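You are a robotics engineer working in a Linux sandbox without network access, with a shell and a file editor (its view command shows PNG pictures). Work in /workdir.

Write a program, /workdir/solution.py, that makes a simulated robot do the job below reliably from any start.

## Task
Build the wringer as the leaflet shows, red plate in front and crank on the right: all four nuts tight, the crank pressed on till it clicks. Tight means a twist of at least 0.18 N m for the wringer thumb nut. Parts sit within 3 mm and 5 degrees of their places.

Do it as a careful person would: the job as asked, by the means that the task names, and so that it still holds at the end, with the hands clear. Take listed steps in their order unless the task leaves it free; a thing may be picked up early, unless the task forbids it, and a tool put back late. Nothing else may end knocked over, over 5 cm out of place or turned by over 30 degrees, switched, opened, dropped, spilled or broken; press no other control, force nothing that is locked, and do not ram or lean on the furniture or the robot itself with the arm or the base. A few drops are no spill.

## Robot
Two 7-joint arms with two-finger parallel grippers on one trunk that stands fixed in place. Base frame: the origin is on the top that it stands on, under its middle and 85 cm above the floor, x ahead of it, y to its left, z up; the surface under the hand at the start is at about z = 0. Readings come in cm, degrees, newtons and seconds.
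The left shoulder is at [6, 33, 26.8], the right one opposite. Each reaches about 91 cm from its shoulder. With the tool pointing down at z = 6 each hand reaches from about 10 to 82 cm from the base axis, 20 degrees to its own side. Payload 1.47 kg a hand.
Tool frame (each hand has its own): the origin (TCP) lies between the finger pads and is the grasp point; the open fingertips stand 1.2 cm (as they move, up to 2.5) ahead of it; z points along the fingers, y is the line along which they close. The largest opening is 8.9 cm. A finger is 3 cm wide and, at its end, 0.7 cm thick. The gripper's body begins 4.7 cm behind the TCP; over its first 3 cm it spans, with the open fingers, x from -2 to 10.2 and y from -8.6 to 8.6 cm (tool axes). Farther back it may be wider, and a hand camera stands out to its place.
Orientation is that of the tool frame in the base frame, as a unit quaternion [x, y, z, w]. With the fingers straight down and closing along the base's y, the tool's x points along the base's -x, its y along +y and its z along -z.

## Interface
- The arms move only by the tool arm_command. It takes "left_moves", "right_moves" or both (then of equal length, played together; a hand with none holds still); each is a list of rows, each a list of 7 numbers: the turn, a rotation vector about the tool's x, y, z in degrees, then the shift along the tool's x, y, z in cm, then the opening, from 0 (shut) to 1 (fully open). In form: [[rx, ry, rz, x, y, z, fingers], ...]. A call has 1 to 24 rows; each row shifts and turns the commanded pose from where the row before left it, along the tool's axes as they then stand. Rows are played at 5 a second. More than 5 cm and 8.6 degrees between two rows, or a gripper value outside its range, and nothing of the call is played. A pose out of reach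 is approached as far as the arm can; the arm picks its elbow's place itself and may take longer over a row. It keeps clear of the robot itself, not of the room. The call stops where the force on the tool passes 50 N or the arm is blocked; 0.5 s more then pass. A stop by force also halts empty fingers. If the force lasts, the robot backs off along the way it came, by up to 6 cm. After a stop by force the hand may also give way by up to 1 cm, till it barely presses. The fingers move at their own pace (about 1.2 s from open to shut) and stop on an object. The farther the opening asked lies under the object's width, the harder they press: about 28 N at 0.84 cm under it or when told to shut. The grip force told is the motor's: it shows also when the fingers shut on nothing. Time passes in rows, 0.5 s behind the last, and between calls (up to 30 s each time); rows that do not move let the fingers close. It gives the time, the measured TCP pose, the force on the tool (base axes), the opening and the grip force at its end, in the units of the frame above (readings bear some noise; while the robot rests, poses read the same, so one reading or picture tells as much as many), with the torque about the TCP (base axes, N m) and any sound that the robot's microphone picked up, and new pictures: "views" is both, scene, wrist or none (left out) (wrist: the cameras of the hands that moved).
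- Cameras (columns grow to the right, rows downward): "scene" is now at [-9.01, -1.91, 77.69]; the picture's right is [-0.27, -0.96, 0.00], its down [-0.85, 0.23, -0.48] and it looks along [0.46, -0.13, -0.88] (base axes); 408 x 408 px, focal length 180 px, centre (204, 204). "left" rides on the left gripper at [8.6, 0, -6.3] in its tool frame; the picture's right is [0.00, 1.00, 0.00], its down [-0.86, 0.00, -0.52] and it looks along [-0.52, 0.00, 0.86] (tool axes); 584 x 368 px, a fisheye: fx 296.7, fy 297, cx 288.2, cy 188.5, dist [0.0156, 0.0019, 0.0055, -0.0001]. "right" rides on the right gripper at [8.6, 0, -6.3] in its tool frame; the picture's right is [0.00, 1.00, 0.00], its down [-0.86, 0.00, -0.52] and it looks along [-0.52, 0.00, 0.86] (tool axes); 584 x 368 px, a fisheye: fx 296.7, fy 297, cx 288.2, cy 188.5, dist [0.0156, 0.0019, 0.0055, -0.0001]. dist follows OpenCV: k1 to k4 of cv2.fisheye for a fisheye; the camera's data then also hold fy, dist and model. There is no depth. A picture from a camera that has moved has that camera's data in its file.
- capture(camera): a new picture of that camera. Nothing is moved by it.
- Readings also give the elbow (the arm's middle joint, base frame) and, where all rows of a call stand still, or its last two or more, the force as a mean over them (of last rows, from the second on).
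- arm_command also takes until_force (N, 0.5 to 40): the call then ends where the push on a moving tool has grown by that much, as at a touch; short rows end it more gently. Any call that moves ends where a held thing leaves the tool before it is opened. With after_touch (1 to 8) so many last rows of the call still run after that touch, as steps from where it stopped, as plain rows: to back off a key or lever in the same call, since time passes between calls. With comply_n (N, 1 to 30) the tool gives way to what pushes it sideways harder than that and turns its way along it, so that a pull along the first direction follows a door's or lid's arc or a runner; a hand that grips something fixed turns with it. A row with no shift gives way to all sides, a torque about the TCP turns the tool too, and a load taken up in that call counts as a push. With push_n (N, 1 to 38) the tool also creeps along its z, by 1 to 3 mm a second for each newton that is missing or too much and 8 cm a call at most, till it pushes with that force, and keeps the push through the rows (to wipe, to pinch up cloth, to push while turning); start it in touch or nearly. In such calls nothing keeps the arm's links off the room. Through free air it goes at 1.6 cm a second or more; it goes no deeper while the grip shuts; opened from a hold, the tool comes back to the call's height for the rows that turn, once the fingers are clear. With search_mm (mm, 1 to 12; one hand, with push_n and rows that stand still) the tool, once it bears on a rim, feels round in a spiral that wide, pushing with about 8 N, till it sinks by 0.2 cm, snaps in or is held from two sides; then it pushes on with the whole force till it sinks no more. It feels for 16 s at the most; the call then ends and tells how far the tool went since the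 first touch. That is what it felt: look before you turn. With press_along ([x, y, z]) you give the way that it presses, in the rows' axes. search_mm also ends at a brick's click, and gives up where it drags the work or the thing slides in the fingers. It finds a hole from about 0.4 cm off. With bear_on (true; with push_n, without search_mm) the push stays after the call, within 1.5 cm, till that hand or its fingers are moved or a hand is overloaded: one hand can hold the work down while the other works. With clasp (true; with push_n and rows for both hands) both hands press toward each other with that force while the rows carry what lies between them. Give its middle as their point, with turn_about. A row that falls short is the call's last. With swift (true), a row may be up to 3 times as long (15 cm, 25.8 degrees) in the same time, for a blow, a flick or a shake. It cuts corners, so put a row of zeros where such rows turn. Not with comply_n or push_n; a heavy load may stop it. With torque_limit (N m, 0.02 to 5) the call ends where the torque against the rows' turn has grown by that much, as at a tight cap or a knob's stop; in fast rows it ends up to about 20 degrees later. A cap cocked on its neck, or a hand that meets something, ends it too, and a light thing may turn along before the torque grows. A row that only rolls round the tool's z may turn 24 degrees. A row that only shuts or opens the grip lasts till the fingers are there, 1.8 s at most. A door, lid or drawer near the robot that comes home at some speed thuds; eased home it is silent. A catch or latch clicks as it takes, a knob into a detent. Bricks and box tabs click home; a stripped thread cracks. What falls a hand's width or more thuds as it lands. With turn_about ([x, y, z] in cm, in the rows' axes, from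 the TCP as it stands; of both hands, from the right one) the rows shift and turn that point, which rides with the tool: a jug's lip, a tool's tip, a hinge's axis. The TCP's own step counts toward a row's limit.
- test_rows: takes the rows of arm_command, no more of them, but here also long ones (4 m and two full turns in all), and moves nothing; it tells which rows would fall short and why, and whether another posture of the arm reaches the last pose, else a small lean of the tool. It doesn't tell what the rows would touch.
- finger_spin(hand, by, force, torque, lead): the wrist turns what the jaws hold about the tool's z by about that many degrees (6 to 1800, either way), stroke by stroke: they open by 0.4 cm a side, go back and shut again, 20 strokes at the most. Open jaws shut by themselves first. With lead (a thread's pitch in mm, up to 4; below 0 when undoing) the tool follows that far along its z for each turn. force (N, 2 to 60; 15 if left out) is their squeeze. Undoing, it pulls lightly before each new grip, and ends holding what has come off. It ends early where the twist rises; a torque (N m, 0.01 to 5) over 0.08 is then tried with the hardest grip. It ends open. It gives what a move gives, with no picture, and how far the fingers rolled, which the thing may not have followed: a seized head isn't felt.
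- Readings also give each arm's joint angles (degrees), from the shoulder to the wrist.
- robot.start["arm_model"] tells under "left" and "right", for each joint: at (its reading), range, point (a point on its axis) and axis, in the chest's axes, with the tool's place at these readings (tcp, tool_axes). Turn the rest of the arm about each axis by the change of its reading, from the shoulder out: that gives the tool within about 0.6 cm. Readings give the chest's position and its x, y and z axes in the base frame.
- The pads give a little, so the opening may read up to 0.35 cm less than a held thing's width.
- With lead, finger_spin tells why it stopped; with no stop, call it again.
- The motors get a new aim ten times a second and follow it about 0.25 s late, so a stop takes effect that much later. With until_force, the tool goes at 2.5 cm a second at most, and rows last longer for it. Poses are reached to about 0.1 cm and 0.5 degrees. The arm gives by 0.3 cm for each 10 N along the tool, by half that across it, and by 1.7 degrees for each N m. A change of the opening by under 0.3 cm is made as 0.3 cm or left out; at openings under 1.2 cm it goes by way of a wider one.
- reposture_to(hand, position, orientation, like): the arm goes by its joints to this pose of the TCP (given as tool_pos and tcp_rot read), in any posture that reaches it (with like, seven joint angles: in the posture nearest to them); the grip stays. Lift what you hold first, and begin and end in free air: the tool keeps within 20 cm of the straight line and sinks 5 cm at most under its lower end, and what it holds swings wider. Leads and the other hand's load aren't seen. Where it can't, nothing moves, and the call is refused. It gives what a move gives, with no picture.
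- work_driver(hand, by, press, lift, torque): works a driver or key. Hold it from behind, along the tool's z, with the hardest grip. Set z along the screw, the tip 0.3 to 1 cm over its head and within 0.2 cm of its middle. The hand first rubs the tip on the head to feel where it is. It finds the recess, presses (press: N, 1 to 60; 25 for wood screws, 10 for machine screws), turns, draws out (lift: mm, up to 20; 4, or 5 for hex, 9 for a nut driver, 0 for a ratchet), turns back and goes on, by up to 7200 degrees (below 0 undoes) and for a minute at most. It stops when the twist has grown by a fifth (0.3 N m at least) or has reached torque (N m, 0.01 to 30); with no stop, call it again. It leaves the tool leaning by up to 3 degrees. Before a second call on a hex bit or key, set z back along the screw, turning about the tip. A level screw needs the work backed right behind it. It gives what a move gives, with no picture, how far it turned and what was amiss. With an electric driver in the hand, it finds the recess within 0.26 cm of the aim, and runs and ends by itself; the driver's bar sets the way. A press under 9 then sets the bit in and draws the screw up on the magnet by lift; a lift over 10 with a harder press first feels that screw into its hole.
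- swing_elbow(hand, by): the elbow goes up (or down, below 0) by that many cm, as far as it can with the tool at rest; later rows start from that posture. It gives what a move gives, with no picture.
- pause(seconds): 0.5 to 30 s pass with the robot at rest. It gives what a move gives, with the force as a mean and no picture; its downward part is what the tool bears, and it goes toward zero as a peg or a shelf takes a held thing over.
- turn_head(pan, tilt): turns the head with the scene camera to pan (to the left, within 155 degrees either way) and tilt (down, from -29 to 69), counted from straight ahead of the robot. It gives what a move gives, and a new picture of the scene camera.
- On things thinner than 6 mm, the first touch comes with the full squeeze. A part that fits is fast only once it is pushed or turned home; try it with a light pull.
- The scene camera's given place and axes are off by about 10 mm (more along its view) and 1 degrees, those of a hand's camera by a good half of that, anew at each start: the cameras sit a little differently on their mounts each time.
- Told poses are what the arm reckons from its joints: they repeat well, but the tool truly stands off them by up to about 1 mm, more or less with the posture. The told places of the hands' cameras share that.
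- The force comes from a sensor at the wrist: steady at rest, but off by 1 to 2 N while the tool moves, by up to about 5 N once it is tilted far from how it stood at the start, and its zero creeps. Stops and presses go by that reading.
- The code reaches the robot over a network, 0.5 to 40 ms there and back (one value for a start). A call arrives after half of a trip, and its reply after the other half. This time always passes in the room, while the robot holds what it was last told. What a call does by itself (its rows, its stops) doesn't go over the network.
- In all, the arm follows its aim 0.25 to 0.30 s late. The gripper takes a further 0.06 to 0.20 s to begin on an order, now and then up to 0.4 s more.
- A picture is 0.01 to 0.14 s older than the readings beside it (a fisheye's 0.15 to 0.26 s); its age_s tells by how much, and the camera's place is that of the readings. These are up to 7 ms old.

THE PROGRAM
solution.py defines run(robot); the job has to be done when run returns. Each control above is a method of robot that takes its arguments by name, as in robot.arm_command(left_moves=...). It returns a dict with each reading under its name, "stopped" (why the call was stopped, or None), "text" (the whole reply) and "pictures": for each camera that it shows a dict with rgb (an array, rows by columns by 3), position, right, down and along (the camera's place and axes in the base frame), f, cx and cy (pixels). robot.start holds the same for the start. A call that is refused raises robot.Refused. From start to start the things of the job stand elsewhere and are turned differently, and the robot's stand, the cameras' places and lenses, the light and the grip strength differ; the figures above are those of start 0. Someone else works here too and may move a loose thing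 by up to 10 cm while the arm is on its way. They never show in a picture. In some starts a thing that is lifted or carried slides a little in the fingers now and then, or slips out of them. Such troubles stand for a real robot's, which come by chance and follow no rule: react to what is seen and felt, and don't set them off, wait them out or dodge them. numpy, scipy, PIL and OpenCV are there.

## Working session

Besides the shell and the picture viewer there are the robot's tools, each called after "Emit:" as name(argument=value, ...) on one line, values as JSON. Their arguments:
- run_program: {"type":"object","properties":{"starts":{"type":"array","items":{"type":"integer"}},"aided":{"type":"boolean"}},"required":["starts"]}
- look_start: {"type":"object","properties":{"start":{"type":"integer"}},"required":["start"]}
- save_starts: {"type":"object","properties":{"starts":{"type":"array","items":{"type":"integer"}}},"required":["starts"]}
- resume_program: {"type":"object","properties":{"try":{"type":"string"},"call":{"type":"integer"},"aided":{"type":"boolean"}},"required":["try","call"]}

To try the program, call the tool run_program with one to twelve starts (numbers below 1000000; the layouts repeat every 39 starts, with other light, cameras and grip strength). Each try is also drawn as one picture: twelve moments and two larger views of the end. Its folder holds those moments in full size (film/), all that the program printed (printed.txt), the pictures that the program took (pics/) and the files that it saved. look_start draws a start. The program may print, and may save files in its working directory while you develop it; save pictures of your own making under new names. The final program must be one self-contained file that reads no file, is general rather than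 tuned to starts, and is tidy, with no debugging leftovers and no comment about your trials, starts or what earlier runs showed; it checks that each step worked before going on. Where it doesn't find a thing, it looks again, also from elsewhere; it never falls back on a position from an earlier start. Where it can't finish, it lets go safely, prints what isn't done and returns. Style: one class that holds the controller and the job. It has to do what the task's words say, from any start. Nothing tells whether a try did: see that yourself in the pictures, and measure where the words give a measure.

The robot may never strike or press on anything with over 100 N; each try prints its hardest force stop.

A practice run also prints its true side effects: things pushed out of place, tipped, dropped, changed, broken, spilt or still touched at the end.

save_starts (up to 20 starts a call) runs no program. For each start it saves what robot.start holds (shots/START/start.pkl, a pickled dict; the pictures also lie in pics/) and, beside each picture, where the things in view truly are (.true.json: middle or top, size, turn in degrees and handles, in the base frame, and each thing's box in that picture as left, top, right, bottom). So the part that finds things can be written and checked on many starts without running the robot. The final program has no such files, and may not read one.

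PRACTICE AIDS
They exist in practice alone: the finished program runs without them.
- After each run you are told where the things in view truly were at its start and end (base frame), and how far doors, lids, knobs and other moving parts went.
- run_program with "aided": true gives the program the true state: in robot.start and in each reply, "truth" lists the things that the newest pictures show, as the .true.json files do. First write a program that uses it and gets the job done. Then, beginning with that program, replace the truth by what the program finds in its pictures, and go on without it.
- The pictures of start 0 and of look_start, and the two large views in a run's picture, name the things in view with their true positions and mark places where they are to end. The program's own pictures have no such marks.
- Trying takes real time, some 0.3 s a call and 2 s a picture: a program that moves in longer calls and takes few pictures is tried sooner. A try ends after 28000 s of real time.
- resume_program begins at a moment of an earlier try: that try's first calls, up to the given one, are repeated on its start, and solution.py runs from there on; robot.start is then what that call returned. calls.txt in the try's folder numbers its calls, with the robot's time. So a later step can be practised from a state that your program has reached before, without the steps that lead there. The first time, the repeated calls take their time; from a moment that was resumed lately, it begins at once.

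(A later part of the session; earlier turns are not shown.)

```bash
cd /workdir; cat src/e_job.py
```

```text
    def assembly(self):
        """The bed and what has been built on it."""
        return [self.bed] + [SimpleNamespace(name=name, pose=self.bed.pose @ seat) for name, seat in self.built]

    def hand_for(self, pose, side=0):
        """The hand on a pose's side of the bed. Near the bed, the one on the given side."""
        return "left" if pose[1, 3] - self.bed.pose[1, 3] + 12 * side > 2 else "right"

    def look_round(self, point, side):
        """Pictures of a place from three ways."""
        spot = frame((np.clip(point[0], 24, 48), point[1], 1))
        hand = self.hand_for(spot, side)
        self.opening[hand] = 1.0
        heading = self.wrist_roll(hand, spot)[1]
        return [self.look_at(hand, spot[:3, 3], 28, 180 + heading + roll, 5) for roll in (-110, 0, 110)]

    def sightings(self, name, seat):
        """Looks for a part that is astray, where it was last seen and then farther and farther from there.
        Yields whatever might be it."""
        last = middle_of(name, self.bed.pose if self.last_seen is None else self.last_seen)
        spots = [(x, self.bed.pose[1, 3] + y, 1) for x in (24, 44) for y in range(-44, 45, 22)]
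        side, around, checked = np.sign(seat[1, 3]), self.assembly() + self.loose, []
        for spot in [last, *sorted(spots, key=lambda spot: np.linalg.norm(spot - last))]:
            views = self.look_round(spot, side)
            if spot is last and apart(frame(last), self.bed.pose @ seat) < 4:
                on_posts = [shifted(self.bed.pose @ seat, lift * Z) for lift in np.arange(0, POST_TOP - seat[2, 3], 0.9)]
                yield max((self.fit(views, name, pose, [0.1, 0.1, 0.4, 3, 3, 1], around) for pose in on_posts),
                          key=lambda found: found.evidence * found.tint)
            for group in self.likely_poses(views, name, spot, 18, around)[:5]:
                place = middle_of(name, group[0])
                if all(np.linalg.norm(place - other) > 3 for other in checked):
                    checked.append(place)
                    closer = views if np.linalg.norm((place - spot)[:2]) < 3 else self.look_round(place, side)
                    for rough_poses in self.likely_poses(closer, name, place, 3, around)[:2]:
                        yield self.identify(closer, name, rough_poses, around)

    def hunt(self, name, seat):
        """The first clear sighting of a part that is astray, or else the best fair one."""
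        fair = []
        for found in self.sightings(name, seat):
            self.say("sighted", found, found.evidence, middle_of(name, found.pose), tilt_of(found.pose))
            if found.tint > 0.45 and found.seen > 0.25 and points_of(name, found.pose)[:, 2].min() > -0.7:
                if found.edges > (0.5 if found.tint > 0.85 else 0.6):
                    return found
                fair += [found] * bool(found.edges > 0.45)
        if not fair:
            raise RuntimeError(f"the {name} was not found")
        return max(fair, key=lambda found: found.evidence)

    # ---------------------------------------------------------------- picking up and setting down

    def hold_pose(self, name, yaw):
        """The tool's pose in the own frame of a part that is held for building."""
        hold = HOLDS[name]
        return tool_at((0, 0, hold.tip), yaw) @ frame((hold.along, 0, -self.tip_reach(hold.width)))

    @staticmethod
    def opened(width):
        """The opening with which the fingers go round a width."""
        return min(width + 1.2, max(8.5, width + 0.7), WIDEST)

    def clearance(self, tool, width):
        """How much room the open hand has on its way down to a pose, up to 1 cm."""
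        easel = [(EASEL_FOOT + EASEL_SLOPE * z, self.bed.pose[1, 3] + y, z) for y in range(-22, 21) for z in range(27)]
        points = np.concatenate([easel] + [points_of(thing.name, thing.pose) for thing in self.assembly() + self.loose])
        points = points[np.linalg.norm(points[:, :2] - carried(tool, -10 * Z)[:2], axis=1) < 22]
        gap = self.opened(width)
        body = [box((0, 0, -6.2), (5.8, 10.4, 3)), box((0, 0, -18), (8, 10.4, 20.6)), box((7, 0, -8), (8.2, 2.8, 4)),
                box((0, 0, -5.5), (2.4, 12 + 0.55 * gap, 5))]
        solids = self.finger_solids(tool, gap) + [(tool, solid) for solid in body]
        return next((room for room in (1.0, 0.6, 0.3, 0.1, -0.15, -0.5)
                     if not self.hidden(tool[:3, 3] - 1e4 * Z, points, solids, room).any()), -1.0)

    @staticmethod
    def stands(thing):
        """Whether a part is upright on the table or a tray."""
        return tilt_of(thing.pose) < 1 and points_of(thing.name, thing.pose)[:, 2].min() < 0.9

    def building_grips(self, thing, side):
        """The grips with which a part can go straight to its place, from a side of the bed."""
        name = thing.name
        alike = [frame(z=z) for z in (0, 180)[:1 + (name not in ("crank", "cream roller"))]]
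        if name in ROUND_PARTS:
            alike = [frame(z=z - yaw_of(thing.pose)) for z in range(0, 360, 15)]
        if "roller" in name:
            alike = [frame(y=y) @ same for y in (0, -12, 12, -22, 22) for same in alike]
        yaw = NUT_YAW if name == "nut" else 180 + 90 * side
        for same, yaw in product(alike, (yaw, 360 - yaw) if name == "cream roller" else (yaw,)):
            pose = thing.pose @ same
            yield SimpleNamespace(pose=pose, tool=pose @ self.hold_pose(name, yaw), width=HOLDS[name].width,
                                  lean=0, builds=True, detour=tilt_of(pose) / 6)

    def moving_grips(self, thing):
        """Grips across a part's middle that serve to move it into the open. Some also let it be turned
        towards upright, by the lean of the hand with which it is set down."""
        name, middle = thing.name, middle_of(thing.name, thing.pose)
        points = points_of(name, thing.pose)
        lowest = max(points[:, 2].min() + 0.1, middle[2] - 1.3, 0.1)
        spins = range(0, 180, 30) if name in ROUND_PARTS and abs(thing.pose[2, 2]) > 0.9 else (0,)
        for spin, yaw, (lean, along) in product(spins, range(0, 360, 90), ((-8, 0.7), (-28, -0.8))):
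            pose = thing.pose @ frame(z=spin)
            tips = tool_at(middle, np.degrees(np.arctan2(pose[1, 0], pose[0, 0])) + yaw, lean) @ frame(along * X)
            tips = tips @ frame((lowest - carried(tips, 1.5 * X)[2]) / tips[2, 2] * Z)
            local = carried(inverse(tips), points)
            between = local[(np.abs(local[:, 0]) < 1.5) & (local[:, 2] < 0), 1]
            if len(between) and 0.8 < np.ptp(between) < WIDEST - 0.8:
                tool = tips @ frame((0, (between.max() + between.min()) / 2, -self.tip_reach(np.ptp(between))))
                up = pose[:3, 2] @ tool[:3, :3]
                upright = (np.degrees(np.arctan2(up[0], -up[2])) + 150) % 360 - 150
                turns = yaw % 180 and -30 < upright < (360 if along > 0 else 15)
                yield SimpleNamespace(pose=pose, tool=tool, width=np.ptp(between), builds=False, detour=9 - 3 * bool(turns),
                                      lean=min(upright, STEEPEST_LEAN) if turns else lean)

    def grip_cost(self, thing, seat, hand, grip):
        roll, room = abs(self.wrist_roll(hand, grip.tool)[0]), self.clearance(grip.tool, grip.width)
        strain = self.strain(hand, grip.tool)
        if grip.builds:
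            strain += self.strain(hand, self.bed.pose @ seat @ inverse(grip.pose) @ grip.tool)
        failures = sum(apart(grip.tool, tool) < 2 and grip.tool[:3, 0] @ tool[:3, 0] > 0.95 for tool in self.failed_grips)
        return (grip.detour + 4 * (hand != self.hand_for(thing.pose, np.sign(seat[1, 3]))) + 5 * failures
                + roll / 90 + 100 * (roll > 165) + 4 * strain - 4 * room - 30 * min(room, 0))

    def reach_for(self, thing, seat):
        """Chooses the best hand and grip for a part and holds the open hand over it."""
        choices = [(hand, grip) for hand in HANDS for grip in self.moving_grips(thing)]
        if self.stands(thing):
            choices += [(hand, grip) for hand in HANDS
                        for grip in self.building_grips(thing, np.sign(seat[1, 3]) or SIDE[hand])]
        if not choices:
            raise RuntimeError(f"the {thing.name} cannot be gripped as it lies")
        hand, grip = min(choices, key=lambda choice: self.grip_cost(thing, seat, *choice))
        grip.name, grip.hand = thing.name, hand
        self.grip, self.last_seen, self.opening[hand] = grip, thing.pose, self.opened(grip.width) / WIDEST
        self.say("grip", None, hand, grip.builds, grip.width, grip.lean, grip.tool[:3, 3], yaw_of(grip.tool), tilt_of(grip.tool), self.clearance(grip.tool, grip.width))
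        self.travel(hand, shifted(grip.tool, (14 if thing.name in LONG_PARTS else 7) * Z))

    def look_closely(self, thing):
        """Corrects the grip by a picture from right over a part. Tells whether it stands there."""
        found = self.fit_standing(self.see(self.grip.hand), thing.name, thing.pose, 0.3, self.assembly())
        self.say("found", found, found.pose[:3, 3] - thing.pose[:3, 3])
        there = self.convincing(found, 0.45) and apart(found.pose, thing.pose) < 0.8
        if there:
            change = found.pose @ inverse(thing.pose)
            self.grip.pose, self.grip.tool = change @ self.grip.pose, change @ self.grip.tool
        return there

    def find_part(self, name, seat):
        """Gets a hand over the part for a seat: the one that went astray, or the handiest of its kind.
        Gives False if it is found to be in its seat already."""
        side, listed = np.sign(seat[1, 3]), [thing for thing in self.loose if thing.name == name]
        if listed and self.last_seen is None:
            thing = max(listed, key=lambda thing: 100 * side * SIDE[self.hand_for(thing.pose)] - thing.pose[0, 3])
            self.loose = [other for other in self.loose if other is not thing]
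            self.reach_for(thing, seat)
            if self.look_closely(thing):
                return True
        thing = self.hunt(name, seat)
        if np.linalg.norm(thing.pose[:3, 3] - carried(self.bed.pose, seat[:3, 3])) < 0.4:
            return False
        self.reach_for(thing, seat)
        if self.stands(thing):
            self.look_closely(thing)
        return True

    def pick_up(self):
        grip, hand, goal = self.grip, self.grip.hand, self.grip.tool
        self.approach(hand, shifted(goal, (self.tool(hand)[2, 3] - goal[2, 3]) * Z), 0.1)
        self.approach(hand, shifted(goal, 2.2 * Z))
        if not self.glide(hand, goal, stride=0.2, until_force=4):
            self.shift(hand, (self.tip_reach(grip.width) - self.tip_reach(self.gap(hand))) * Z)
        if self.tool(hand)[2, 3] > goal[2, 3] + (1.3 if not grip.builds else 0.8 if grip.name == "spring" else 0.35):
            raise RuntimeError(f"the fingers did not get down to the {grip.name}")
        self.set_fingers(hand, grip.width - 1.2 if grip.width > 5 else 0)
        self.say("gripped", None, hand, self.gap(hand), self.tool(hand)[:3, 3] - goal[:3, 3], self.force(hand))
        if abs(self.gap(hand) - grip.width) > (0.3 if grip.builds else 0.7 if grip.width > 5 else grip.width / 2):
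            self.set_fingers(hand, self.opened(grip.width))
            raise RuntimeError(f"the fingers missed the {grip.name}")
        self.held = SimpleNamespace(name=grip.name, hand=hand, width=self.gap(hand), lean=grip.lean,
                                    pose=inverse(self.tool(hand)) @ grip.pose)
        self.held.pose[1, 3] = (inverse(goal) @ grip.pose)[1, 3]
        self.shift(hand, 3 * Z, 1.0)
        if grip.builds:
            self.fit_held(self.see(hand))

    def fit_held(self, view):
        """Finds how the part sits in the fingers, where it may have slid."""
        def fit(start, spread):
            return self.fit([view], self.held.name, start, spread, (), view.tool[:3, :3], view.tool[:3, 3])

        start, fine = view.tool @ self.held.pose, [0.12, 0.05, 0.08, 0.3, 0.7, 0.3]
        found = fit(start, fine)
        slid = fit(fit(start, [0.5, 0.05, 0.5, 0.5, 6, 0.5]).pose, fine)
        self.say("in hand", found, slid.edges, (inverse(view.tool) @ slid.pose)[:3, 3] - self.held.pose[:3, 3], rotvec_of(inverse(start) @ slid.pose))
        if self.held.name in ROUND_PARTS:
            found.pose = start
        elif slid.edges > found.edges + 0.08:
            found = slid
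            self.held.pose = inverse(view.tool) @ slid.pose
        self.held.seen = inverse(view.tool) @ found.pose
        return found

    def let_go(self):
        held, self.held = self.held, None
        self.last_seen = self.tool(held.hand) @ held.pose
        self.set_fingers(held.hand, self.opened(held.width))

    def set_down(self):
        """Sets the held part down in the open behind the bed."""
        held, hand, side = self.held, self.held.hand, SIDE[self.held.hand]
        tool = tool_at((0, 0, 0), 180 - 90 * side * (abs(held.pose[1, 0]) > 0.7), held.lean)
        tips = carried(tool, [(x, 0, self.tip_reach(held.width)) for x in (-1.5, 1.5)])
        lowest = np.r_[tips, points_of(held.name, tool @ held.pose)][:, 2].min()
        tool = shifted(tool, -np.r_[middle_of(held.name, tool @ held.pose)[:2], lowest])
        goal = max((self.bed.pose @ shifted(tool, (x, side * y, 0)) for x, y in product(OPEN_SPACE, (-4, 0, -8, 4))),
                   key=lambda pose: self.clearance(pose, held.width) - self.strain(hand, pose) / 10)
        above = shifted(goal, (SAFE_HEIGHT + 4 - goal[2, 3]) * Z)
        self.travel(hand, above @ frame(y=-held.lean))
        self.reposture(hand, above, LEANING_JOINTS if held.lean > 30 else HOME_JOINTS)
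        self.say("above", None, self.readings[f"{hand}_joint angles"], self.clearance(goal, held.width), goal[:3, 3])
        self.glide(hand, shifted(goal, 1.2 * Z), stride=0.5, until_force=7)
        self.settle(hand, shifted(goal, 1.2 * Z), 0.1)
        self.sink(hand, goal[2, 3] - 1, 0.12, 3)
        self.say("set down", None, held.lean, self.tool(hand)[:3, 3] - goal[:3, 3], self.force(hand), self.readings[f"{hand}_joint angles"])
        self.let_go()
        self.shift(hand, 3 * Z, 0.6)
        self.rise(hand)

    # ---------------------------------------------------------------- putting in place

    def fit_bed(self, view, around=()):
        """Corrects the bed's pose by a picture. Tells whether the bed was there."""
        found = self.fit([view], "bed", self.bed.pose, [0.2, 0.2, 0.03, 0.05, 0.05, 0.6], [*self.assembly()[1:], *around])
        self.say("bed", found)
        if found.edges > 0.6 and found.seen > 0.15:
            self.bed.pose = found.pose
        return found.edges > 0.6 and found.seen > 0.15

    def holding_at(self, pose):
        """The tool's pose that puts the held part at a pose."""
        return pose @ inverse(self.held.seen)

    def aim(self, seat):
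        """Holds the part over the posts and looks at both. Gives the tool's pose for the seated part."""
        hand = self.held.hand
        end = np.sign(yaw_of(self.holding_at(seat)) - 180)
        beside = [(8, 5 * end, 1), (-8, 5 * end, 1)] if self.held.name in LONG_PARTS else [(0, 0, 0), (3, 0, 3)]
        for offset in beside * 2:
            above = frame(offset) @ shifted(seat, (POST_TOP + 3 - seat[2, 3]) * Z)
            self.travel(hand, self.holding_at(self.bed.pose @ above))
            view = self.see(hand)
            if self.fit_bed(view, [self.fit_held(view)]):
                return self.holding_at(self.bed.pose @ seat)
            if offset == beside[1]:
                self.find_bed(hand)
        raise RuntimeError("the bed was lost from sight")

    def lay_in(self, seat):
        """Lays the pan on the bed or a roller in its notches."""
        hand = self.held.hand
        for along in (0, 0, 0.1, -0.1, 0.2, -0.2):
            goal = shifted(self.aim(seat), along * self.bed.pose[:3, 1])
            self.glide(hand, shifted(goal, (self.tool(hand)[2, 3] - goal[2, 3]) * Z))
            self.approach(hand, shifted(goal, 1.9 * Z))
            self.glide(hand, shifted(goal, -0.5 * Z), stride=0.11, until_force=3.5)
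            self.say("laid", None, self.tool(hand)[:3, 3] - goal[:3, 3], self.force(hand))
            if abs(self.tool(hand)[2, 3] - goal[2, 3]) < 0.3:
                return
        raise RuntimeError(f"the {self.held.name} did not go down into its place")

    def enter_posts(self, seat):
        """Gets the held part's holes over the tips of the posts. Gives the tool's height for the seated
        part and the force that the hand felt in free air."""
        hand = self.held.hand
        for attempt in range(4):
            goal = self.aim(seat)
            tips = goal[2, 3] + POST_TOP - seat[2, 3]
            self.glide(hand, shifted(goal, (self.tool(hand)[2, 3] - goal[2, 3]) * Z))
            self.approach(hand, shifted(goal, (tips + 0.4 - goal[2, 3]) * Z))
            free = self.force(hand)
            self.sink(hand, tips - 0.65, 0.1, 5)
            self.say("enter", None, self.tool(hand)[2, 3] - tips, self.force(hand) - free)
            if self.tool(hand)[2, 3] > tips - 0.4:
                self.play(hand, np.zeros((3, 6)), push_n=6, search_mm=3)
                self.say("searched", None, self.tool(hand)[:3, 3] - goal[:3, 3], self.tool(hand)[2, 3] - tips)
            if self.tool(hand)[2, 3] < tips - 0.4:
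                return goal[2, 3], free
        raise RuntimeError(f"the {self.held.name} did not go on the posts")

    def slide_down(self, height, free):
        """Lowers the held part along the posts. It gives way where it rubs and feels round where it catches."""
        hand, last = self.held.hand, np.zeros(3)
        for attempt, nudge in enumerate(NUDGES * 2):
            if self.tool(hand)[2, 3] < height + 0.1:
                return
            if attempt in (1, 8):
                before = self.tool(hand)[:3, 3]
                self.play(hand, np.zeros((3, 6)), push_n=5, search_mm=2)
                self.say("felt", None, self.tool(hand)[:3, 3] - before, self.force(hand) - free)
                continue
            rub = (self.force(hand) - free) * [1, 1, 0]
            if np.linalg.norm(rub) > 1.3:
                aside, last = rub * (0.015 + 0.06 / np.linalg.norm(rub)), np.zeros(3)
            else:
                aside, last = 0.09 * (nudge - last), nudge
            if aside.any():
                self.shift(hand, aside + 0.1 * Z * (attempt > 0))
            arrived = self.sink(hand, height, 0.15 if self.tool(hand)[2, 3] < height + 3 else 0.4, 5 + attempt / 2)
            self.say("slide", None, arrived, rub, aside, self.tool(hand)[2, 3] - height, self.force(hand) - free)
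            if arrived:
                return
        raise RuntimeError(f"the {self.held.name} stuck on the posts")

    def stack(self, seat):
        """Puts a part with holes down on the posts. A block slides the last of the way by itself, as the
        hand is too wide to follow it between the posts."""
        hand = self.held.hand
        seated, free = self.enter_posts(seat)
        self.slide_down(seated + max(POST_STEP - 0.4 - seat[2, 3], 0.3), free)
        if self.held.name == "block":
            return self.slide_down(seated + LOWEST_HELD_BLOCK - seat[2, 3], free)
        self.slide_down(seated + 0.35, free)
        self.sink(hand, seated - 0.4, 0.08, 4)
        self.say("seat", None, self.tool(hand)[2, 3] - seated, self.force(hand) - free)

    def spin(self, hand, way):
        """Spins a nut down (1) or up (-1) its thread. Gives how far, and whether it got tight."""
        reply = self.note(self.robot.finger_spin(hand=hand, by=1800 * way, force=15, torque=TWIST, lead=PITCH_MM * way))
        self.opening[hand] = self.gap(hand) / WIDEST
        self.say("spun", None, reply["fingers rolled"], reply["strokes"], self.tool(hand)[:3, 3], yaw_of(self.tool(hand)), str(reply["stopped"]))
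        return abs(reply["fingers rolled"]), "twist" in (reply["stopped"] or "")

    def spin_tight(self, hand):
        """Spins a nut on till the twist is reached. Gives how far it turned, or None if it stays loose."""
        total = 0
        for _ in range(5):
            turned, tight = self.spin(hand, 1)
            total += turned
            if tight:
                return total
        return None

    def screw_on(self, seat):
        hand = self.held.hand
        seated, free = self.enter_posts(seat)
        thread = seated + THREAD_START - seat[2, 3]
        self.slide_down(thread + 0.2, free)
        self.sink(hand, thread - 0.4, 0.08, 4)
        self.say("thread", None, self.tool(hand)[2, 3] - thread, self.force(hand) - free)
        nut, self.held, self.last_seen = self.held, None, self.bed.pose @ seat
        if (self.spin_tight(hand) or 0) < LEAST_SPIN:
            for _ in range(2):
                self.spin(hand, -1)
            self.set_fingers(hand, 0)
            self.held = nut
            raise RuntimeError("the nut did not run down its thread")

    def retighten(self, seat):
        """Tries the twist on a nut that is on. Gives how far it still turned."""
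        over = seat @ self.hold_pose("nut", NUT_YAW)
        hand = self.hand_for(self.bed.pose @ seat)
        self.opening[hand] = self.opened(HOLDS["nut"].width) / WIDEST
        self.travel(hand, shifted(self.bed.pose @ over, 5 * Z))
        self.fit_bed(self.see(hand))
        self.approach(hand, self.bed.pose @ over)
        turned = self.spin_tight(hand)
        self.rise(hand)
        if turned is None:
            raise RuntimeError("a nut does not get tight")
        return turned

    def press_crank(self, seat):
        """Slides the crank on the roller's stub and presses till it clicks."""
        hand, stub = self.held.hand, self.bed.pose @ seat

        def out(by, up=0.0):
            return self.holding_at(stub @ frame((0, -by, up)))

        for attempt in range(4):
            self.travel(hand, out(2.5, 8))
            view = self.see(hand)
            found = self.fit([view], "stub", stub, [0.2, 0.2, 0.02, 0.1, 0.01, 0.1], [self.fit_held(view)], stub[:3, :3])
            self.say("stub", found)
            stub = found.pose if found.edges > 0.5 else stub
            self.approach(hand, out(STUB_LENGTH + 0.8), 0.1)
            self.fit_held(self.see(hand))
            self.settle(hand, out(STUB_LENGTH + 0.5))
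            free, inward = self.force(hand), stub[:3, 1]
            entered = self.glide(hand, out(0.5), stride=0.1, until_force=6)
            self.say("crank entry", None, entered, self.tool(hand)[:3, 3] - out(0)[:3, 3], self.force(hand) - free)
            if not entered and attempt:
                self.play(hand, np.zeros((3, 6)), push_n=8, search_mm=3, press_along=list(inward @ self.tool(hand)[:3, :3]))
            if (out(0)[:3, 3] - self.tool(hand)[:3, 3]) @ inward < STUB_LENGTH - 0.6:
                for _ in range(30):
                    if self.readings["heard"] or (free - self.force(hand)) @ inward > 42:
                        break
                    self.shift(hand, 0.13 * inward)
                clicked, push = self.readings["heard"], (free - self.force(hand)) @ inward
                self.say("pressed", None, str(clicked), self.tool(hand)[:3, 3] - out(0)[:3, 3], self.force(hand) - free)
                self.shift(hand, -0.03 * push * inward)
                if clicked:
                    return
            self.glide(hand, out(STUB_LENGTH + 0.9), stride=0.3, until_force=15)
        raise RuntimeError("the crank did not click")

    def sits(self, name, seat):
        """Looks whether a part is in its place, from a second side if need be."""
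        hand = self.hand_for(self.bed.pose @ seat)
        if name in LONG_PARTS:
            hand = min(HANDS, key=lambda h: apart(self.tool(h), self.bed.pose))
        end = np.sign(seat[1, 3]) or -1
        spread = [0.08, 0.08, 0.25, 1.5, 1.5, 1]
        if name == "crank":
            seat, spread = seat @ frame(y=-90), [0.2, 0.2, 0.1, 1, 10, 1]
        for aside, height in ((0, 21), (-35, 23), (35, 23)):
            above = (seat[0, 3], end * max(abs(seat[1, 3]) + 3 * (name == "crank"), 7), height)
            self.travel(hand, self.bed.pose @ tool_at(above, 180 + end * 90 + aside))
            view = self.see(hand)
            self.fit_bed(view, [SimpleNamespace(name=name, pose=self.bed.pose @ seat)])
            found = self.fit([view], name, self.bed.pose @ seat, spread, self.assembly())
            self.say("placed", found)
            if found.edges > 0.5 and found.tint > 0.1 and np.abs(found.change[:3]).max() < 0.45:
                return True
        return False

    # ---------------------------------------------------------------- the job

    def advance(self, name, seat):
        """Takes a part one stage further from wherever it is. Tells whether it is known to be in place:
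        by its look, or for a nut by its twist and for the crank by its click."""
        if self.held:
            self.set_down()
        elif self.last_seen is not None and apart(self.last_seen, self.bed.pose @ seat) < 3 and self.sits(name, seat):
            return True
        if not self.find_part(name, seat):
            return True
        self.pick_up()
        if not self.grip.builds:
            return False
        ways = {"pan": self.lay_in, "black roller": self.lay_in, "cream roller": self.lay_in,
                "nut": self.screw_on, "crank": self.press_crank}
        ways.get(name, self.stack)(seat)
        if self.held:
            self.let_go()
        return name in ("nut", "crank")

    def install(self, name, seat):
        self.grip, self.failed_grips, self.last_seen = None, [], None
        for _ in range(12):
            try:
                if self.advance(name, seat):
                    self.built.append((name, seat))
                    return
            except self.troubles as trouble:
                print(f"Trying again: {trouble}.")
                self.trouble()
                self.failed_grips += [self.grip.tool] if self.grip else []
        raise RuntimeError(f"the {name} could not be put in place")

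    def tighten_all(self):
        """Goes round the nuts till none turns any further."""
        turned = np.inf
        for _ in range(4):
            try:
                turned = max(self.retighten(seat) for name, seat in self.built if name == "nut")
            except self.troubles as trouble:
                print(f"Trying again: {trouble}.")
            if turned < 30:
                return
        if turned == np.inf:
            raise RuntimeError("the nuts could not all be tightened")

    def stand_down(self):
        """Sets down whatever is still held and takes both hands clear."""
        with suppress(*self.troubles):
            if self.held:
                self.set_down()
        with suppress(*self.troubles):
            if self.held:
                self.let_go()
        for hand in HANDS:
            with suppress(*self.troubles):
                self.go_home(hand)

    def build(self):
        try:
            if self.bed is None:
                self.survey()
            for name, place in STEPS[len(self.built):]:
                if name == "crank":
                    self.tighten_all()
                self.install(name, frame(place))
            print("The wringer is built.")
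        except self.troubles as trouble:
            missing = ", ".join(name for name, _ in STEPS[len(self.built):])
            print(f"Not finished: {trouble}. Still to be fitted: {missing}.")
        finally:
            self.stand_down()
```

```bash
cd /workdir; cat mk.py dbg.py x2.py x6.py lg.py ed.py; ls runs | tail -40
```

```text
# mk.py runfile [state.pkl]
import sys,dev,base64,pickle
s=dev.build()+open('dbg.py').read()+open(sys.argv[1]).read()
if len(sys.argv)>2:
    b=open(sys.argv[2],'rb').read(); s+='\nSTATE=%r\n'%base64.b64encode(b); print('call',pickle.loads(b)['calls'])
open('solution.py','w').write(s)


import pickle, time, base64
np.set_printoptions(precision=2, suppress=True, linewidth=200)
class Dev(WringerBuilder):
    def __init__(self, robot):
        super().__init__(robot); self.log = []; self.calls = 0; self.tag = ''
    def note(self, reply):
        self.calls += 1
        if reply.get('stopped') and 'as much as was asked' not in reply['stopped']: print('   [stop]', self.calls, reply['stopped'][:150].replace('; the commanded pose is now the measured one',''))
        for line in reply['text'].split('\n'):
            if any(k in line.lower() for k in ('sound', 'heard', 'short', 'thud', 'click')): print('   [text]', self.calls, line[:200])
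        return super().note(reply)
    def make_view(self, hand, picture, tool, gap):
        v = super().make_view(hand, picture, tool, gap); v.number = len(self.log)
        self.log.append(dict(h=hand, pic=picture, p=tool[:3, 3], R=tool[:3, :3], gap=gap, j=self.readings[hand + '_joint angles'], mount=self.mount[hand].copy(), tag=self.tag, call=self.calls, bed=None if self.bed is None else self.bed.pose.copy()))
        return v
    def trouble(self):
        for h in HANDS: print('   ', h, self.tool(h)[:3, 3], self.gap(h))
        r = self.robot.capture(camera='scene'); self.calls += 1
        h = min(HANDS, key=lambda h: self.tool(h)[2, 3]); self.see(h)
    def dump(self):
        pickle.dump(self.log, open('views.pkl', 'wb'))
    def say(self, what, found=None, *more):
        text = '' if found is None else f'{found.change} e{found.edges:.2f} h{found.holes:.2f} t{found.tint:.2f} s{found.seen:.2f}'
        print(f' [{self.calls}|v{len(self.log) - 1}] {what}', text, *[np.round(x, 2) if not isinstance(x, (str, bool)) else x for x in more])
        if found is not None: self.log[-1].setdefault('fits', []).append((what, found.name, found.pose, None))
    KEEP = ('opening', 'mount', 'balance', 'bed', 'loose', 'built', 'calls', 'last_seen')
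    def save(self, tag):
        if self.held: return
        slim = lambda t: SimpleNamespace(name=t.name, pose=t.pose)
        d = {k: getattr(self, k) for k in self.KEEP}; d['bed'] = slim(self.bed); d['loose'] = [slim(t) for t in self.loose]
        pickle.dump(d, open(f'state_{tag}.pkl', 'wb'))
    def restore(self):
        if 'STATE' in globals(): self.__dict__.update(pickle.loads(base64.b64decode(STATE))); return True
import sys, traceback
class Job(Dev):
    def install(self, name, seat):
        k = len(self.built); self.save(k); print(f'== {k} {name} {seat[:3, 3]} call {self.calls} t {self.readings["time"]} real {time.time() - self.t0:.0f}')
        super().install(name, seat)
def run(robot):
    out = sys.stdout; sys.stdout = open('log.txt', 'w', buffering=1)
    w = Job(robot); w.t0 = time.time(); w.restore()
    try:
        w.build()
    except Exception:
        print(traceback.format_exc())
    finally:
        w.dump(); sys.stdout.close(); sys.stdout = out
        print('built', len(w.built), 'real', round(time.time() - w.t0), [l.strip()[14:60] for l in open('log.txt') if l.startswith(('Trying', 'Not fin', 'Trace'))][:6])
import sys, traceback
class Job(Dev):
    pending = False; resumed = False
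    def install(self, name, seat):
        k = len(self.built); self.save(k); print(f'== {k} {name} {seat[:3, 3]} call {self.calls} t {self.readings["time"]} real {time.time() - self.t0:.0f}')
        self.pending = not self.resumed and self.rng.random() < P.get(name, P0); self.rounds = 0; dropping = self.pending
        self.resume_at = self.last_seen if self.resumed == 'drop' else None
        try: super().install(name, seat)
        finally:
            if dropping: self.results.append(f'{name[:3]}{self.rounds}' + '!' * (len(self.built) == k))
            self.dump()
    def advance(self, name, seat):
        if self.resume_at is not None: self.last_seen, self.resume_at, self.resumed = self.resume_at, None, True
        self.rounds += 1; return super().advance(name, seat)
    def travel(self, hand, goal):
        if not (self.pending and self.held and self.grip.builds): return super().travel(hand, goal)
        self.pending = False; self.go_home(OTHER[hand]); name = self.held.name
        here = self.tool(hand); height = max(SAFE_HEIGHT, min(here[2, 3], goal[2, 3]))
        steps = self.steps_along(hand, [here] + [shifted(p, max(0, height - p[2, 3]) * Z) for p in (here, goal)], 3.5)
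        k = self.rng.integers(2, len(steps) + 1); wide = min(1.0, (self.held.width + 1.5) / WIDEST); held, self.held = self.held, None
        rows = [[*map(float, s), self.opening[hand] if i < k - 1 else wide] for i, s in enumerate((steps + [np.zeros(6)] * 3)[:k + 2])]
        for first in range(0, len(rows), 24): self.note(self.robot.arm_command(**{f'{hand}_moves': rows[first:first + 24]}))
        self.set_fingers(hand, 0); self.last_seen = self.tool(hand) @ held.pose
        print('dropped', name, k, len(steps), self.last_seen[:3, 3], 'call', self.calls); self.save(f'drop{len(self.built)}')
        raise RuntimeError('test drop')
def run(robot):
    out = sys.stdout; sys.stdout = open('log.txt', 'w', buffering=1)
    w = Job(robot); w.t0 = time.time(); w.results = []
    if w.restore(): w.resumed = RESUME
    w.rng = np.random.default_rng(int(abs(w.readings['left_tool_pos'][0]) * 1000) + SEED)
    try:
        w.build()
    except Exception:
        print(traceback.format_exc())
    finally:
        w.dump(); sys.stdout.close(); sys.stdout = out
        print('built', len(w.built), 'real', round(time.time() - w.t0), w.results, [l.strip()[:70] for l in open('log.txt') if l.startswith(('Not fin', 'Trace'))][:6])
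SEED = 0; P0 = 0.3; P = {'crank': 0.7, 'nut': 0.35}; RESUME = 'drop'
import sys,re
# lg.py run [from-pattern] [n]
t=open(f'runs/{sys.argv[1]}/log.txt').read().split('\n'); 
i=next(k for k,l in enumerate(t) if l.startswith('== '+sys.argv[2])) if len(sys.argv)>2 else 0
n=int(sys.argv[3]) if len(sys.argv)>3 else 60
out=[];short=0
for l in t[i:]:
    if l.startswith('==') and out: break
    if ' mount ' in l or l.startswith(('    left','    right')) or 'in hand' in l: continue
    if 'out of reach' in l:
        short+=1
        if short==1: out.append(' short '+l.split()[1]+' '+l[l.rfind('(row'):][:70] if '(row' in l else l[:90])
        continue
    if short>1: out[-1]+=f' x{short}'
    short=0
    l=re.sub(r'(sighted|found|bed|placed) \[[^\]]*\]',r'\1',l); l=re.sub(r' +',' ',l).replace('[ ','[').replace(' ]',']')
    out.append(l[:130])
print('\n'.join(out[:n]))
def sub(f,a,b):
    f='src/'+f; s=open(f).read(); assert s.count(a)==1,(f,a,s.count(a)); open(f,'w').write(s.replace(a,b))
def cut(f,a,b,new):
    f='src/'+f; s=open(f).read(); i=s.index(a); j=s.index(b,i) if b else len(s); open(f,'w').write(s[:i]+new+s[j:])
017_start21
017_start30
018_start40
018_start42
018_start43
018_start44
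018_start45
018_start46
018_start47
018_start48
018_start49
018_start50
019_start1
019_start11
019_start13
019_start15
019_start3
019_start30
019_start46
019_start5
019_start7
019_start9
020_start1
020_start11
020_start3
020_start5
020_start7
020_start9
021_start52
021_start53
021_start54
021_start55
021_start56
021_start57
021_start58
021_start59
021_start60
021_start61
021_start62
021_start63
```

```bash
cd /workdir; python lg.py 021_start57 "15 nut" 70; echo ------; python lg.py 021_start56 "7 plate" 60
```

```text
== 15 nut [2.6 11.5 13.88] call 816 t 1897.1 real 2785
 [816|v148] grip left True 2.6 0 [24.99 22.69 3.51] 135.0 180.0 1.0
 [822|v149] found e0.94 h1.00 t1.00 s1.00 [-0.04 0.03 0.]
 [830|v149] gripped left 2.68 [0. -0. -0.07] [0. -0.8 1.2]
 [text] 833 heard: thud
dropped nut 14 16 [35.45 -3.28 20.95] call 834
Trying again: test drop.
 [839|v152] bed e0.88 h0.00 t0.00 s0.49
 [839|v152] placed e0.34 h0.38 t0.05 s0.88
 [842|v153] bed e0.84 h0.00 t1.00 s0.59
 [842|v153] placed e0.31 h0.56 t0.04 s0.91
 [845|v154] bed e0.85 h0.00 t0.80 s0.88
 [845|v154] placed e0.13 h0.18 t0.06 s1.00
 [855|v157] sighted e0.28 h0.41 t0.03 s0.99 -59.27 [35.21 -2.99 15.1] 2.25
 [865|v160] sighted e0.97 h1.00 t1.00 s0.67 74.95 [28.61 1.77 1.07] 0.0
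 [865|v160] grip left False 2.6 -8.0 [28.61 2.73 2.88] 270.01 172.0 0.3
 [869|v161] found e0.85 h1.00 t1.00 s1.00 [0.01 0.26 0.32]
Trying again: the fingers did not get down to the nut.
 [889|v165] sighted e0.97 h1.00 t1.00 s0.67 74.95 [28.65 1.75 1.03] 0.0
 [889|v165] grip right False 2.6 -8.0 [28.17 2.58 2.84] 300.09 172.0 0.1
 [895|v166] found e0.80 h1.00 t0.99 s1.00 [-0.06 0.14 0.36]
Trying again: the fingers did not get down to the nut.
 [912|v170] sighted e0.98 h1.00 t1.00 s0.67 76.95 [28.61 1.73 1.03] 0.0
 [912|v170] grip left False 2.6 -8.0 [28.61 2.69 2.84] 270.05 172.0 0.3
 [916|v171] found e0.89 h1.00 t1.00 s1.00 [-0.02 0.32 0.36]
Trying again: the fingers did not get down to the nut.
 [936|v175] sighted e0.96 h1.00 t1.00 s0.67 70.95 [28.63 1.74 1.01] 0.0
 [936|v175] grip right False 2.6 -8.0 [28.15 2.57 2.81] 300.05 172.0 0.1
 [942|v176] found e0.79 h1.00 t0.99 s1.00 [-0.02 0.12 0.38]
Trying again: the fingers did not get down to the nut.
 [960|v180] sighted e0.97 h1.00 t1.00 s0.67 75.95 [28.6 1.76 1.05] 0.0
 [960|v180] grip left False 2.6 -8.0 [28.6 2.72 2.86] 270.04 172.0 0.3
 [964|v181] found e0.95 h1.00 t0.99 s1.00 [-0. 0.25 0.34]
Trying again: the fingers did not get down to the nut.
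 [984|v185] sighted e0.98 h1.00 t1.00 s0.67 74.95 [28.63 1.74 0.97] 0.0
 [984|v185] grip right False 2.6 -8.0 [28.15 2.57 2.8] 300.01 172.0 0.1
 [991|v186] found e0.79 h1.00 t1.00 s1.00 [-0.06 0.14 0.42]
Trying again: the fingers did not get down to the nut.
 [1011|v190] sighted e0.96 h1.00 t1.00 s0.67 72.95 [28.61 1.75 1.03] 0.0
 [1011|v190] grip right False 2.6 -28.0 [28.52 1.9 3.06] 298.69 152.0 -0.15
 [1017|v191] found e0.79 h1.00 t0.93 s1.00 [0. 0.24 0.36]
 [1026|v191] gripped right 0.0 [-0. 0.09 0.64] [2. 1.3 0.]
Trying again: the fingers missed the nut.
 [1040|v195] sighted e0.99 h1.00 t1.00 s0.67 75.3 [30.18 1.47 1.03] 0.0
 [1040|v195] grip left False 2.6 -8.0 [30.18 2.43 2.83] 270.01 172.0 0.1
 [1044|v196] found e0.89 h1.00 t0.99 s1.00 [0.02 0.33 0.36]
Trying again: the fingers did not get down to the nut.
 [1064|v200] sighted e0.98 h1.00 t1.00 s0.67 77.3 [30.17 1.47 1.01] 0.0
 [1064|v200] grip left False 2.6 -28.0 [30.26 1.62 3.04] 240.05 152.0 -0.5
Trying again: the left hand met something on its way.
 [1078|v204] sighted e0.99 h1.00 t1.00 s0.67 76.3 [30.18 1.49 1.07] 0.0
 [1078|v204] grip left False 2.6 -28.0 [30.18 1.67 3.1] 270.44 152.0 -0.5
 [1082|v205] found e0.82 h1.00 t0.96 s1.00 [0.01 0.38 0.32]
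 [stop] 1091 stopped in row 1 (left hand): the held thing left the tool
 [1091|v205] gripped left 0.0 [-0.01 -0.01 0.83] [0.1 -1.1 1.4]
Trying again: the fingers missed the nut.
 [1105|v209] sighted e0.98 h1.00 t1.00 s0.66 70.65 [30.59 1.23 0.99] 0.0
 [1105|v209] grip left False 2.6 -8.0 [30.59 2.19 2.8] 269.64 172.0 0.1
 [1109|v210] found e0.85 h0.81 t1.00 s1.00 [-0. -0.02 -0.]
Trying again: the left hand met something on its way.
Not finished: the nut could not be put in place. Still to be fitted: nut, nut, nut, crank.

------
== 7 plate [0. 11.5 9.9] call 581 t 1349.9 real 1850
 [581|v107] grip left True 7.6 0 [37.7 20.71 2.35] 180.24 179.98 1.0
 [585|v108] found e0.86 h1.00 t1.00 s1.00 [-0.03 0.01 0.]
 [589|v108] gripped left 7.6 [-0.05 0.01 -0.06] [0.8 1. 1.1]
 [text] 594 heard: thud
dropped plate 15 17 [31.02 -6.91 22.11] call 595
Trying again: test drop.
 [600|v111] bed e0.88 h0.00 t0.42 s0.55
 [600|v111] placed e0.81 h0.91 t0.00 s0.86
 [603|v112] bed e0.84 h0.00 t0.28 s0.65
 [603|v112] placed e0.89 h0.95 t0.00 s0.85
 [607|v113] bed e0.88 h0.00 t0.65 s0.74
 [607|v113] placed e0.86 h0.86 t0.00 s0.85
 [616|v116] sighted e0.85 h0.89 t0.00 s0.83 153.19 [31.17 -6.93 9.42] 0.13
 [626|v119] sighted e0.53 h0.46 t0.32 s0.93 38.39 [32.71 9.43 2.47] 80.61
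 [626|v119] sighted e0.53 h0.46 t0.32 s0.93 38.93 [32.72 9.43 2.47] 80.59
 [636|v122] sighted e0.50 h0.40 t1.00 s0.84 36.32 [43.1 8.84 0.31] 75.9
 [636|v122] sighted e0.47 h0.45 t1.00 s0.85 34.07 [39.83 8.84 0.33] 75.49
 [646|v125] sighted e0.58 h0.48 t0.36 s0.69 32.13 [32.61 9.59 1.23] 74.06
 [646|v125] sighted e0.48 h0.56 t1.00 s0.71 18.7 [33.85 8.86 0.36] 74.09
 [656|v128] sighted e0.46 h0.45 t0.90 s1.00 16.81 [48.65 -0.84 1.96] 79.52
 [656|v128] sighted e0.49 h0.44 t0.85 s1.00 29.83 [52.84 2.58 2.67] 83.2
 [666|v131] sighted e0.43 h0.41 t0.90 s1.00 18.38 [45.1 -0.85 1.95] 80.69
 [666|v131] sighted e0.18 h0.00 t1.00 s1.00 -83.11 [45.19 2.62 1.13] 7.04
 [686|v137] sighted e0.30 h0.04 t1.00 s0.96 -8.85 [29.82 13.18 0.52] 10.11
 [686|v137] sighted e0.41 h0.33 t1.00 s0.90 13.03 [33.45 12.81 -0.26] 82.53
 [696|v140] sighted e0.45 h0.42 t0.94 s1.00 14.78 [23.68 -1.04 0.09] 72.38
 [696|v140] sighted e0.17 h0.00 t1.00 s1.00 -88.25 [24.33 2.58 0.79] 26.17
 [706|v143] sighted e0.49 h0.38 t0.72 s0.92 15.66 [35.97 9.13 1.68] 84.01
 [706|v143] sighted e0.18 h0.10 t1.00 s1.00 -102.52 [33.93 5.87 2.81] 11.53
 [727|v149] sighted e0.45 h0.71 t1.00 s1.00 -7.02 [10.4 -30.62 0.75] 26.09
 [727|v149] sighted e0.43 h0.54 t0.90 s1.00 -40.64 [11.13 -34.96 0.17] 76.04
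 [737|v152] sighted e0.37 h0.29 t0.99 s1.00 -20.2 [10.4 -36.05 0.65] 56.09
 [737|v152] sighted e0.50 h0.73 t1.00 s1.00 0.03 [10.43 -35.5 0.78] 28.29
 [748|v155] sighted e0.44 h0.37 t0.89 s1.00 21.78 [34.44 -0.87 2.43] 84.08
 [748|v155] sighted e0.44 h0.38 t0.89 s1.00 24.42 [28.49 -0.88 2.53] 84.75
 [758|v158] sighted e0.47 h0.47 t0.99 s1.00 14.39 [23.94 -0.84 0.59] 71.59
 [758|v158] sighted e0.19 h0.01 t1.00 s1.00 -87.2 [25.08 2.63 1.14] 26.61
 [778|v164] sighted e0.38 h0.12 t1.00 s0.43 -0.27 [43.04 12.26 -0.45] 67.92
 [778|v164] sighted e0.33 h0.24 t1.00 s0.76 -9.46 [39.88 12.76 -0.27] 83.96
 short 790 (row 4: the arm is stretched; short by 0.4 cm and 4.0 degrees) x11
 [806|v170] sighted e0.40 h0.35 t0.86 s1.00 -15.92 [58.51 -23.69 1.7] 29.33
 [806|v170] sighted e0.47 h0.47 t1.00 s1.00 24.87 [60.59 -20.71 4.24] 63.27
 short 807 (row 1: the arm is stretched; short by 1.7 cm and 0.0 degrees) x3
 [816|v173] sighted e0.55 h0.49 t0.99 s1.00 40.25 [61.06 -20.83 2.68] 69.13
 [816|v173] grip right False 7.6 61.13 [61.88 -20.84 3.47] 179.78 172.0 -1.0
 short 817 (row 1: the arm is stretched; short by 1.2 cm and 0.0 degrees)
Trying again: the right hand met something on its way.
 short 834 (row 2: the arm is stretched; short by 1.2 cm and 0.0 degrees)
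 [844|v180] sighted e0.75 h0.58 t0.90 s1.00 121.96 [55.64 -29.72 1.26] 68.78
 [844|v180] grip right False 7.56 60.78 [56.47 -29.72 2.12] 180.12 172.0 -1.0
Trying again: the right hand met something on its way.
 [867|v187] sighted e0.56 h0.55 t0.53 s1.00 44.39 [37.62 -40.58 0.17] 71.64
 [867|v187] sighted e0.50 h0.57 t0.51 s1.00 13.25 [43.58 -40.55 0.33] 73.48
 [877|v190] sighted e0.49 h0.48 t0.68 s1.00 10.39 [49.15 -40.85 1.78] 85.59
 [877|v190] sighted e0.51 h0.56 t0.74 s1.00 24.21 [53.25 -44.84 2.02] 83.42
 [887|v193] sighted e0.44 h0.35 t1.00 s1.00 13.83 [49.29 -41.61 1.27] 65.74
 [887|v193] sighted e0.48 h0.41 t0.78 s1.00 18.89 [53.21 -45.55 1.94] 81.28
 [897|v196] sighted e0.56 h0.55 t0.56 s1.00 41.89 [34.68 -40.64 0.17] 70.51
 [897|v196] sighted e0.52 h0.47 t0.53 s1.00 40.01 [37.84 -40.61 0.25] 71.36
```

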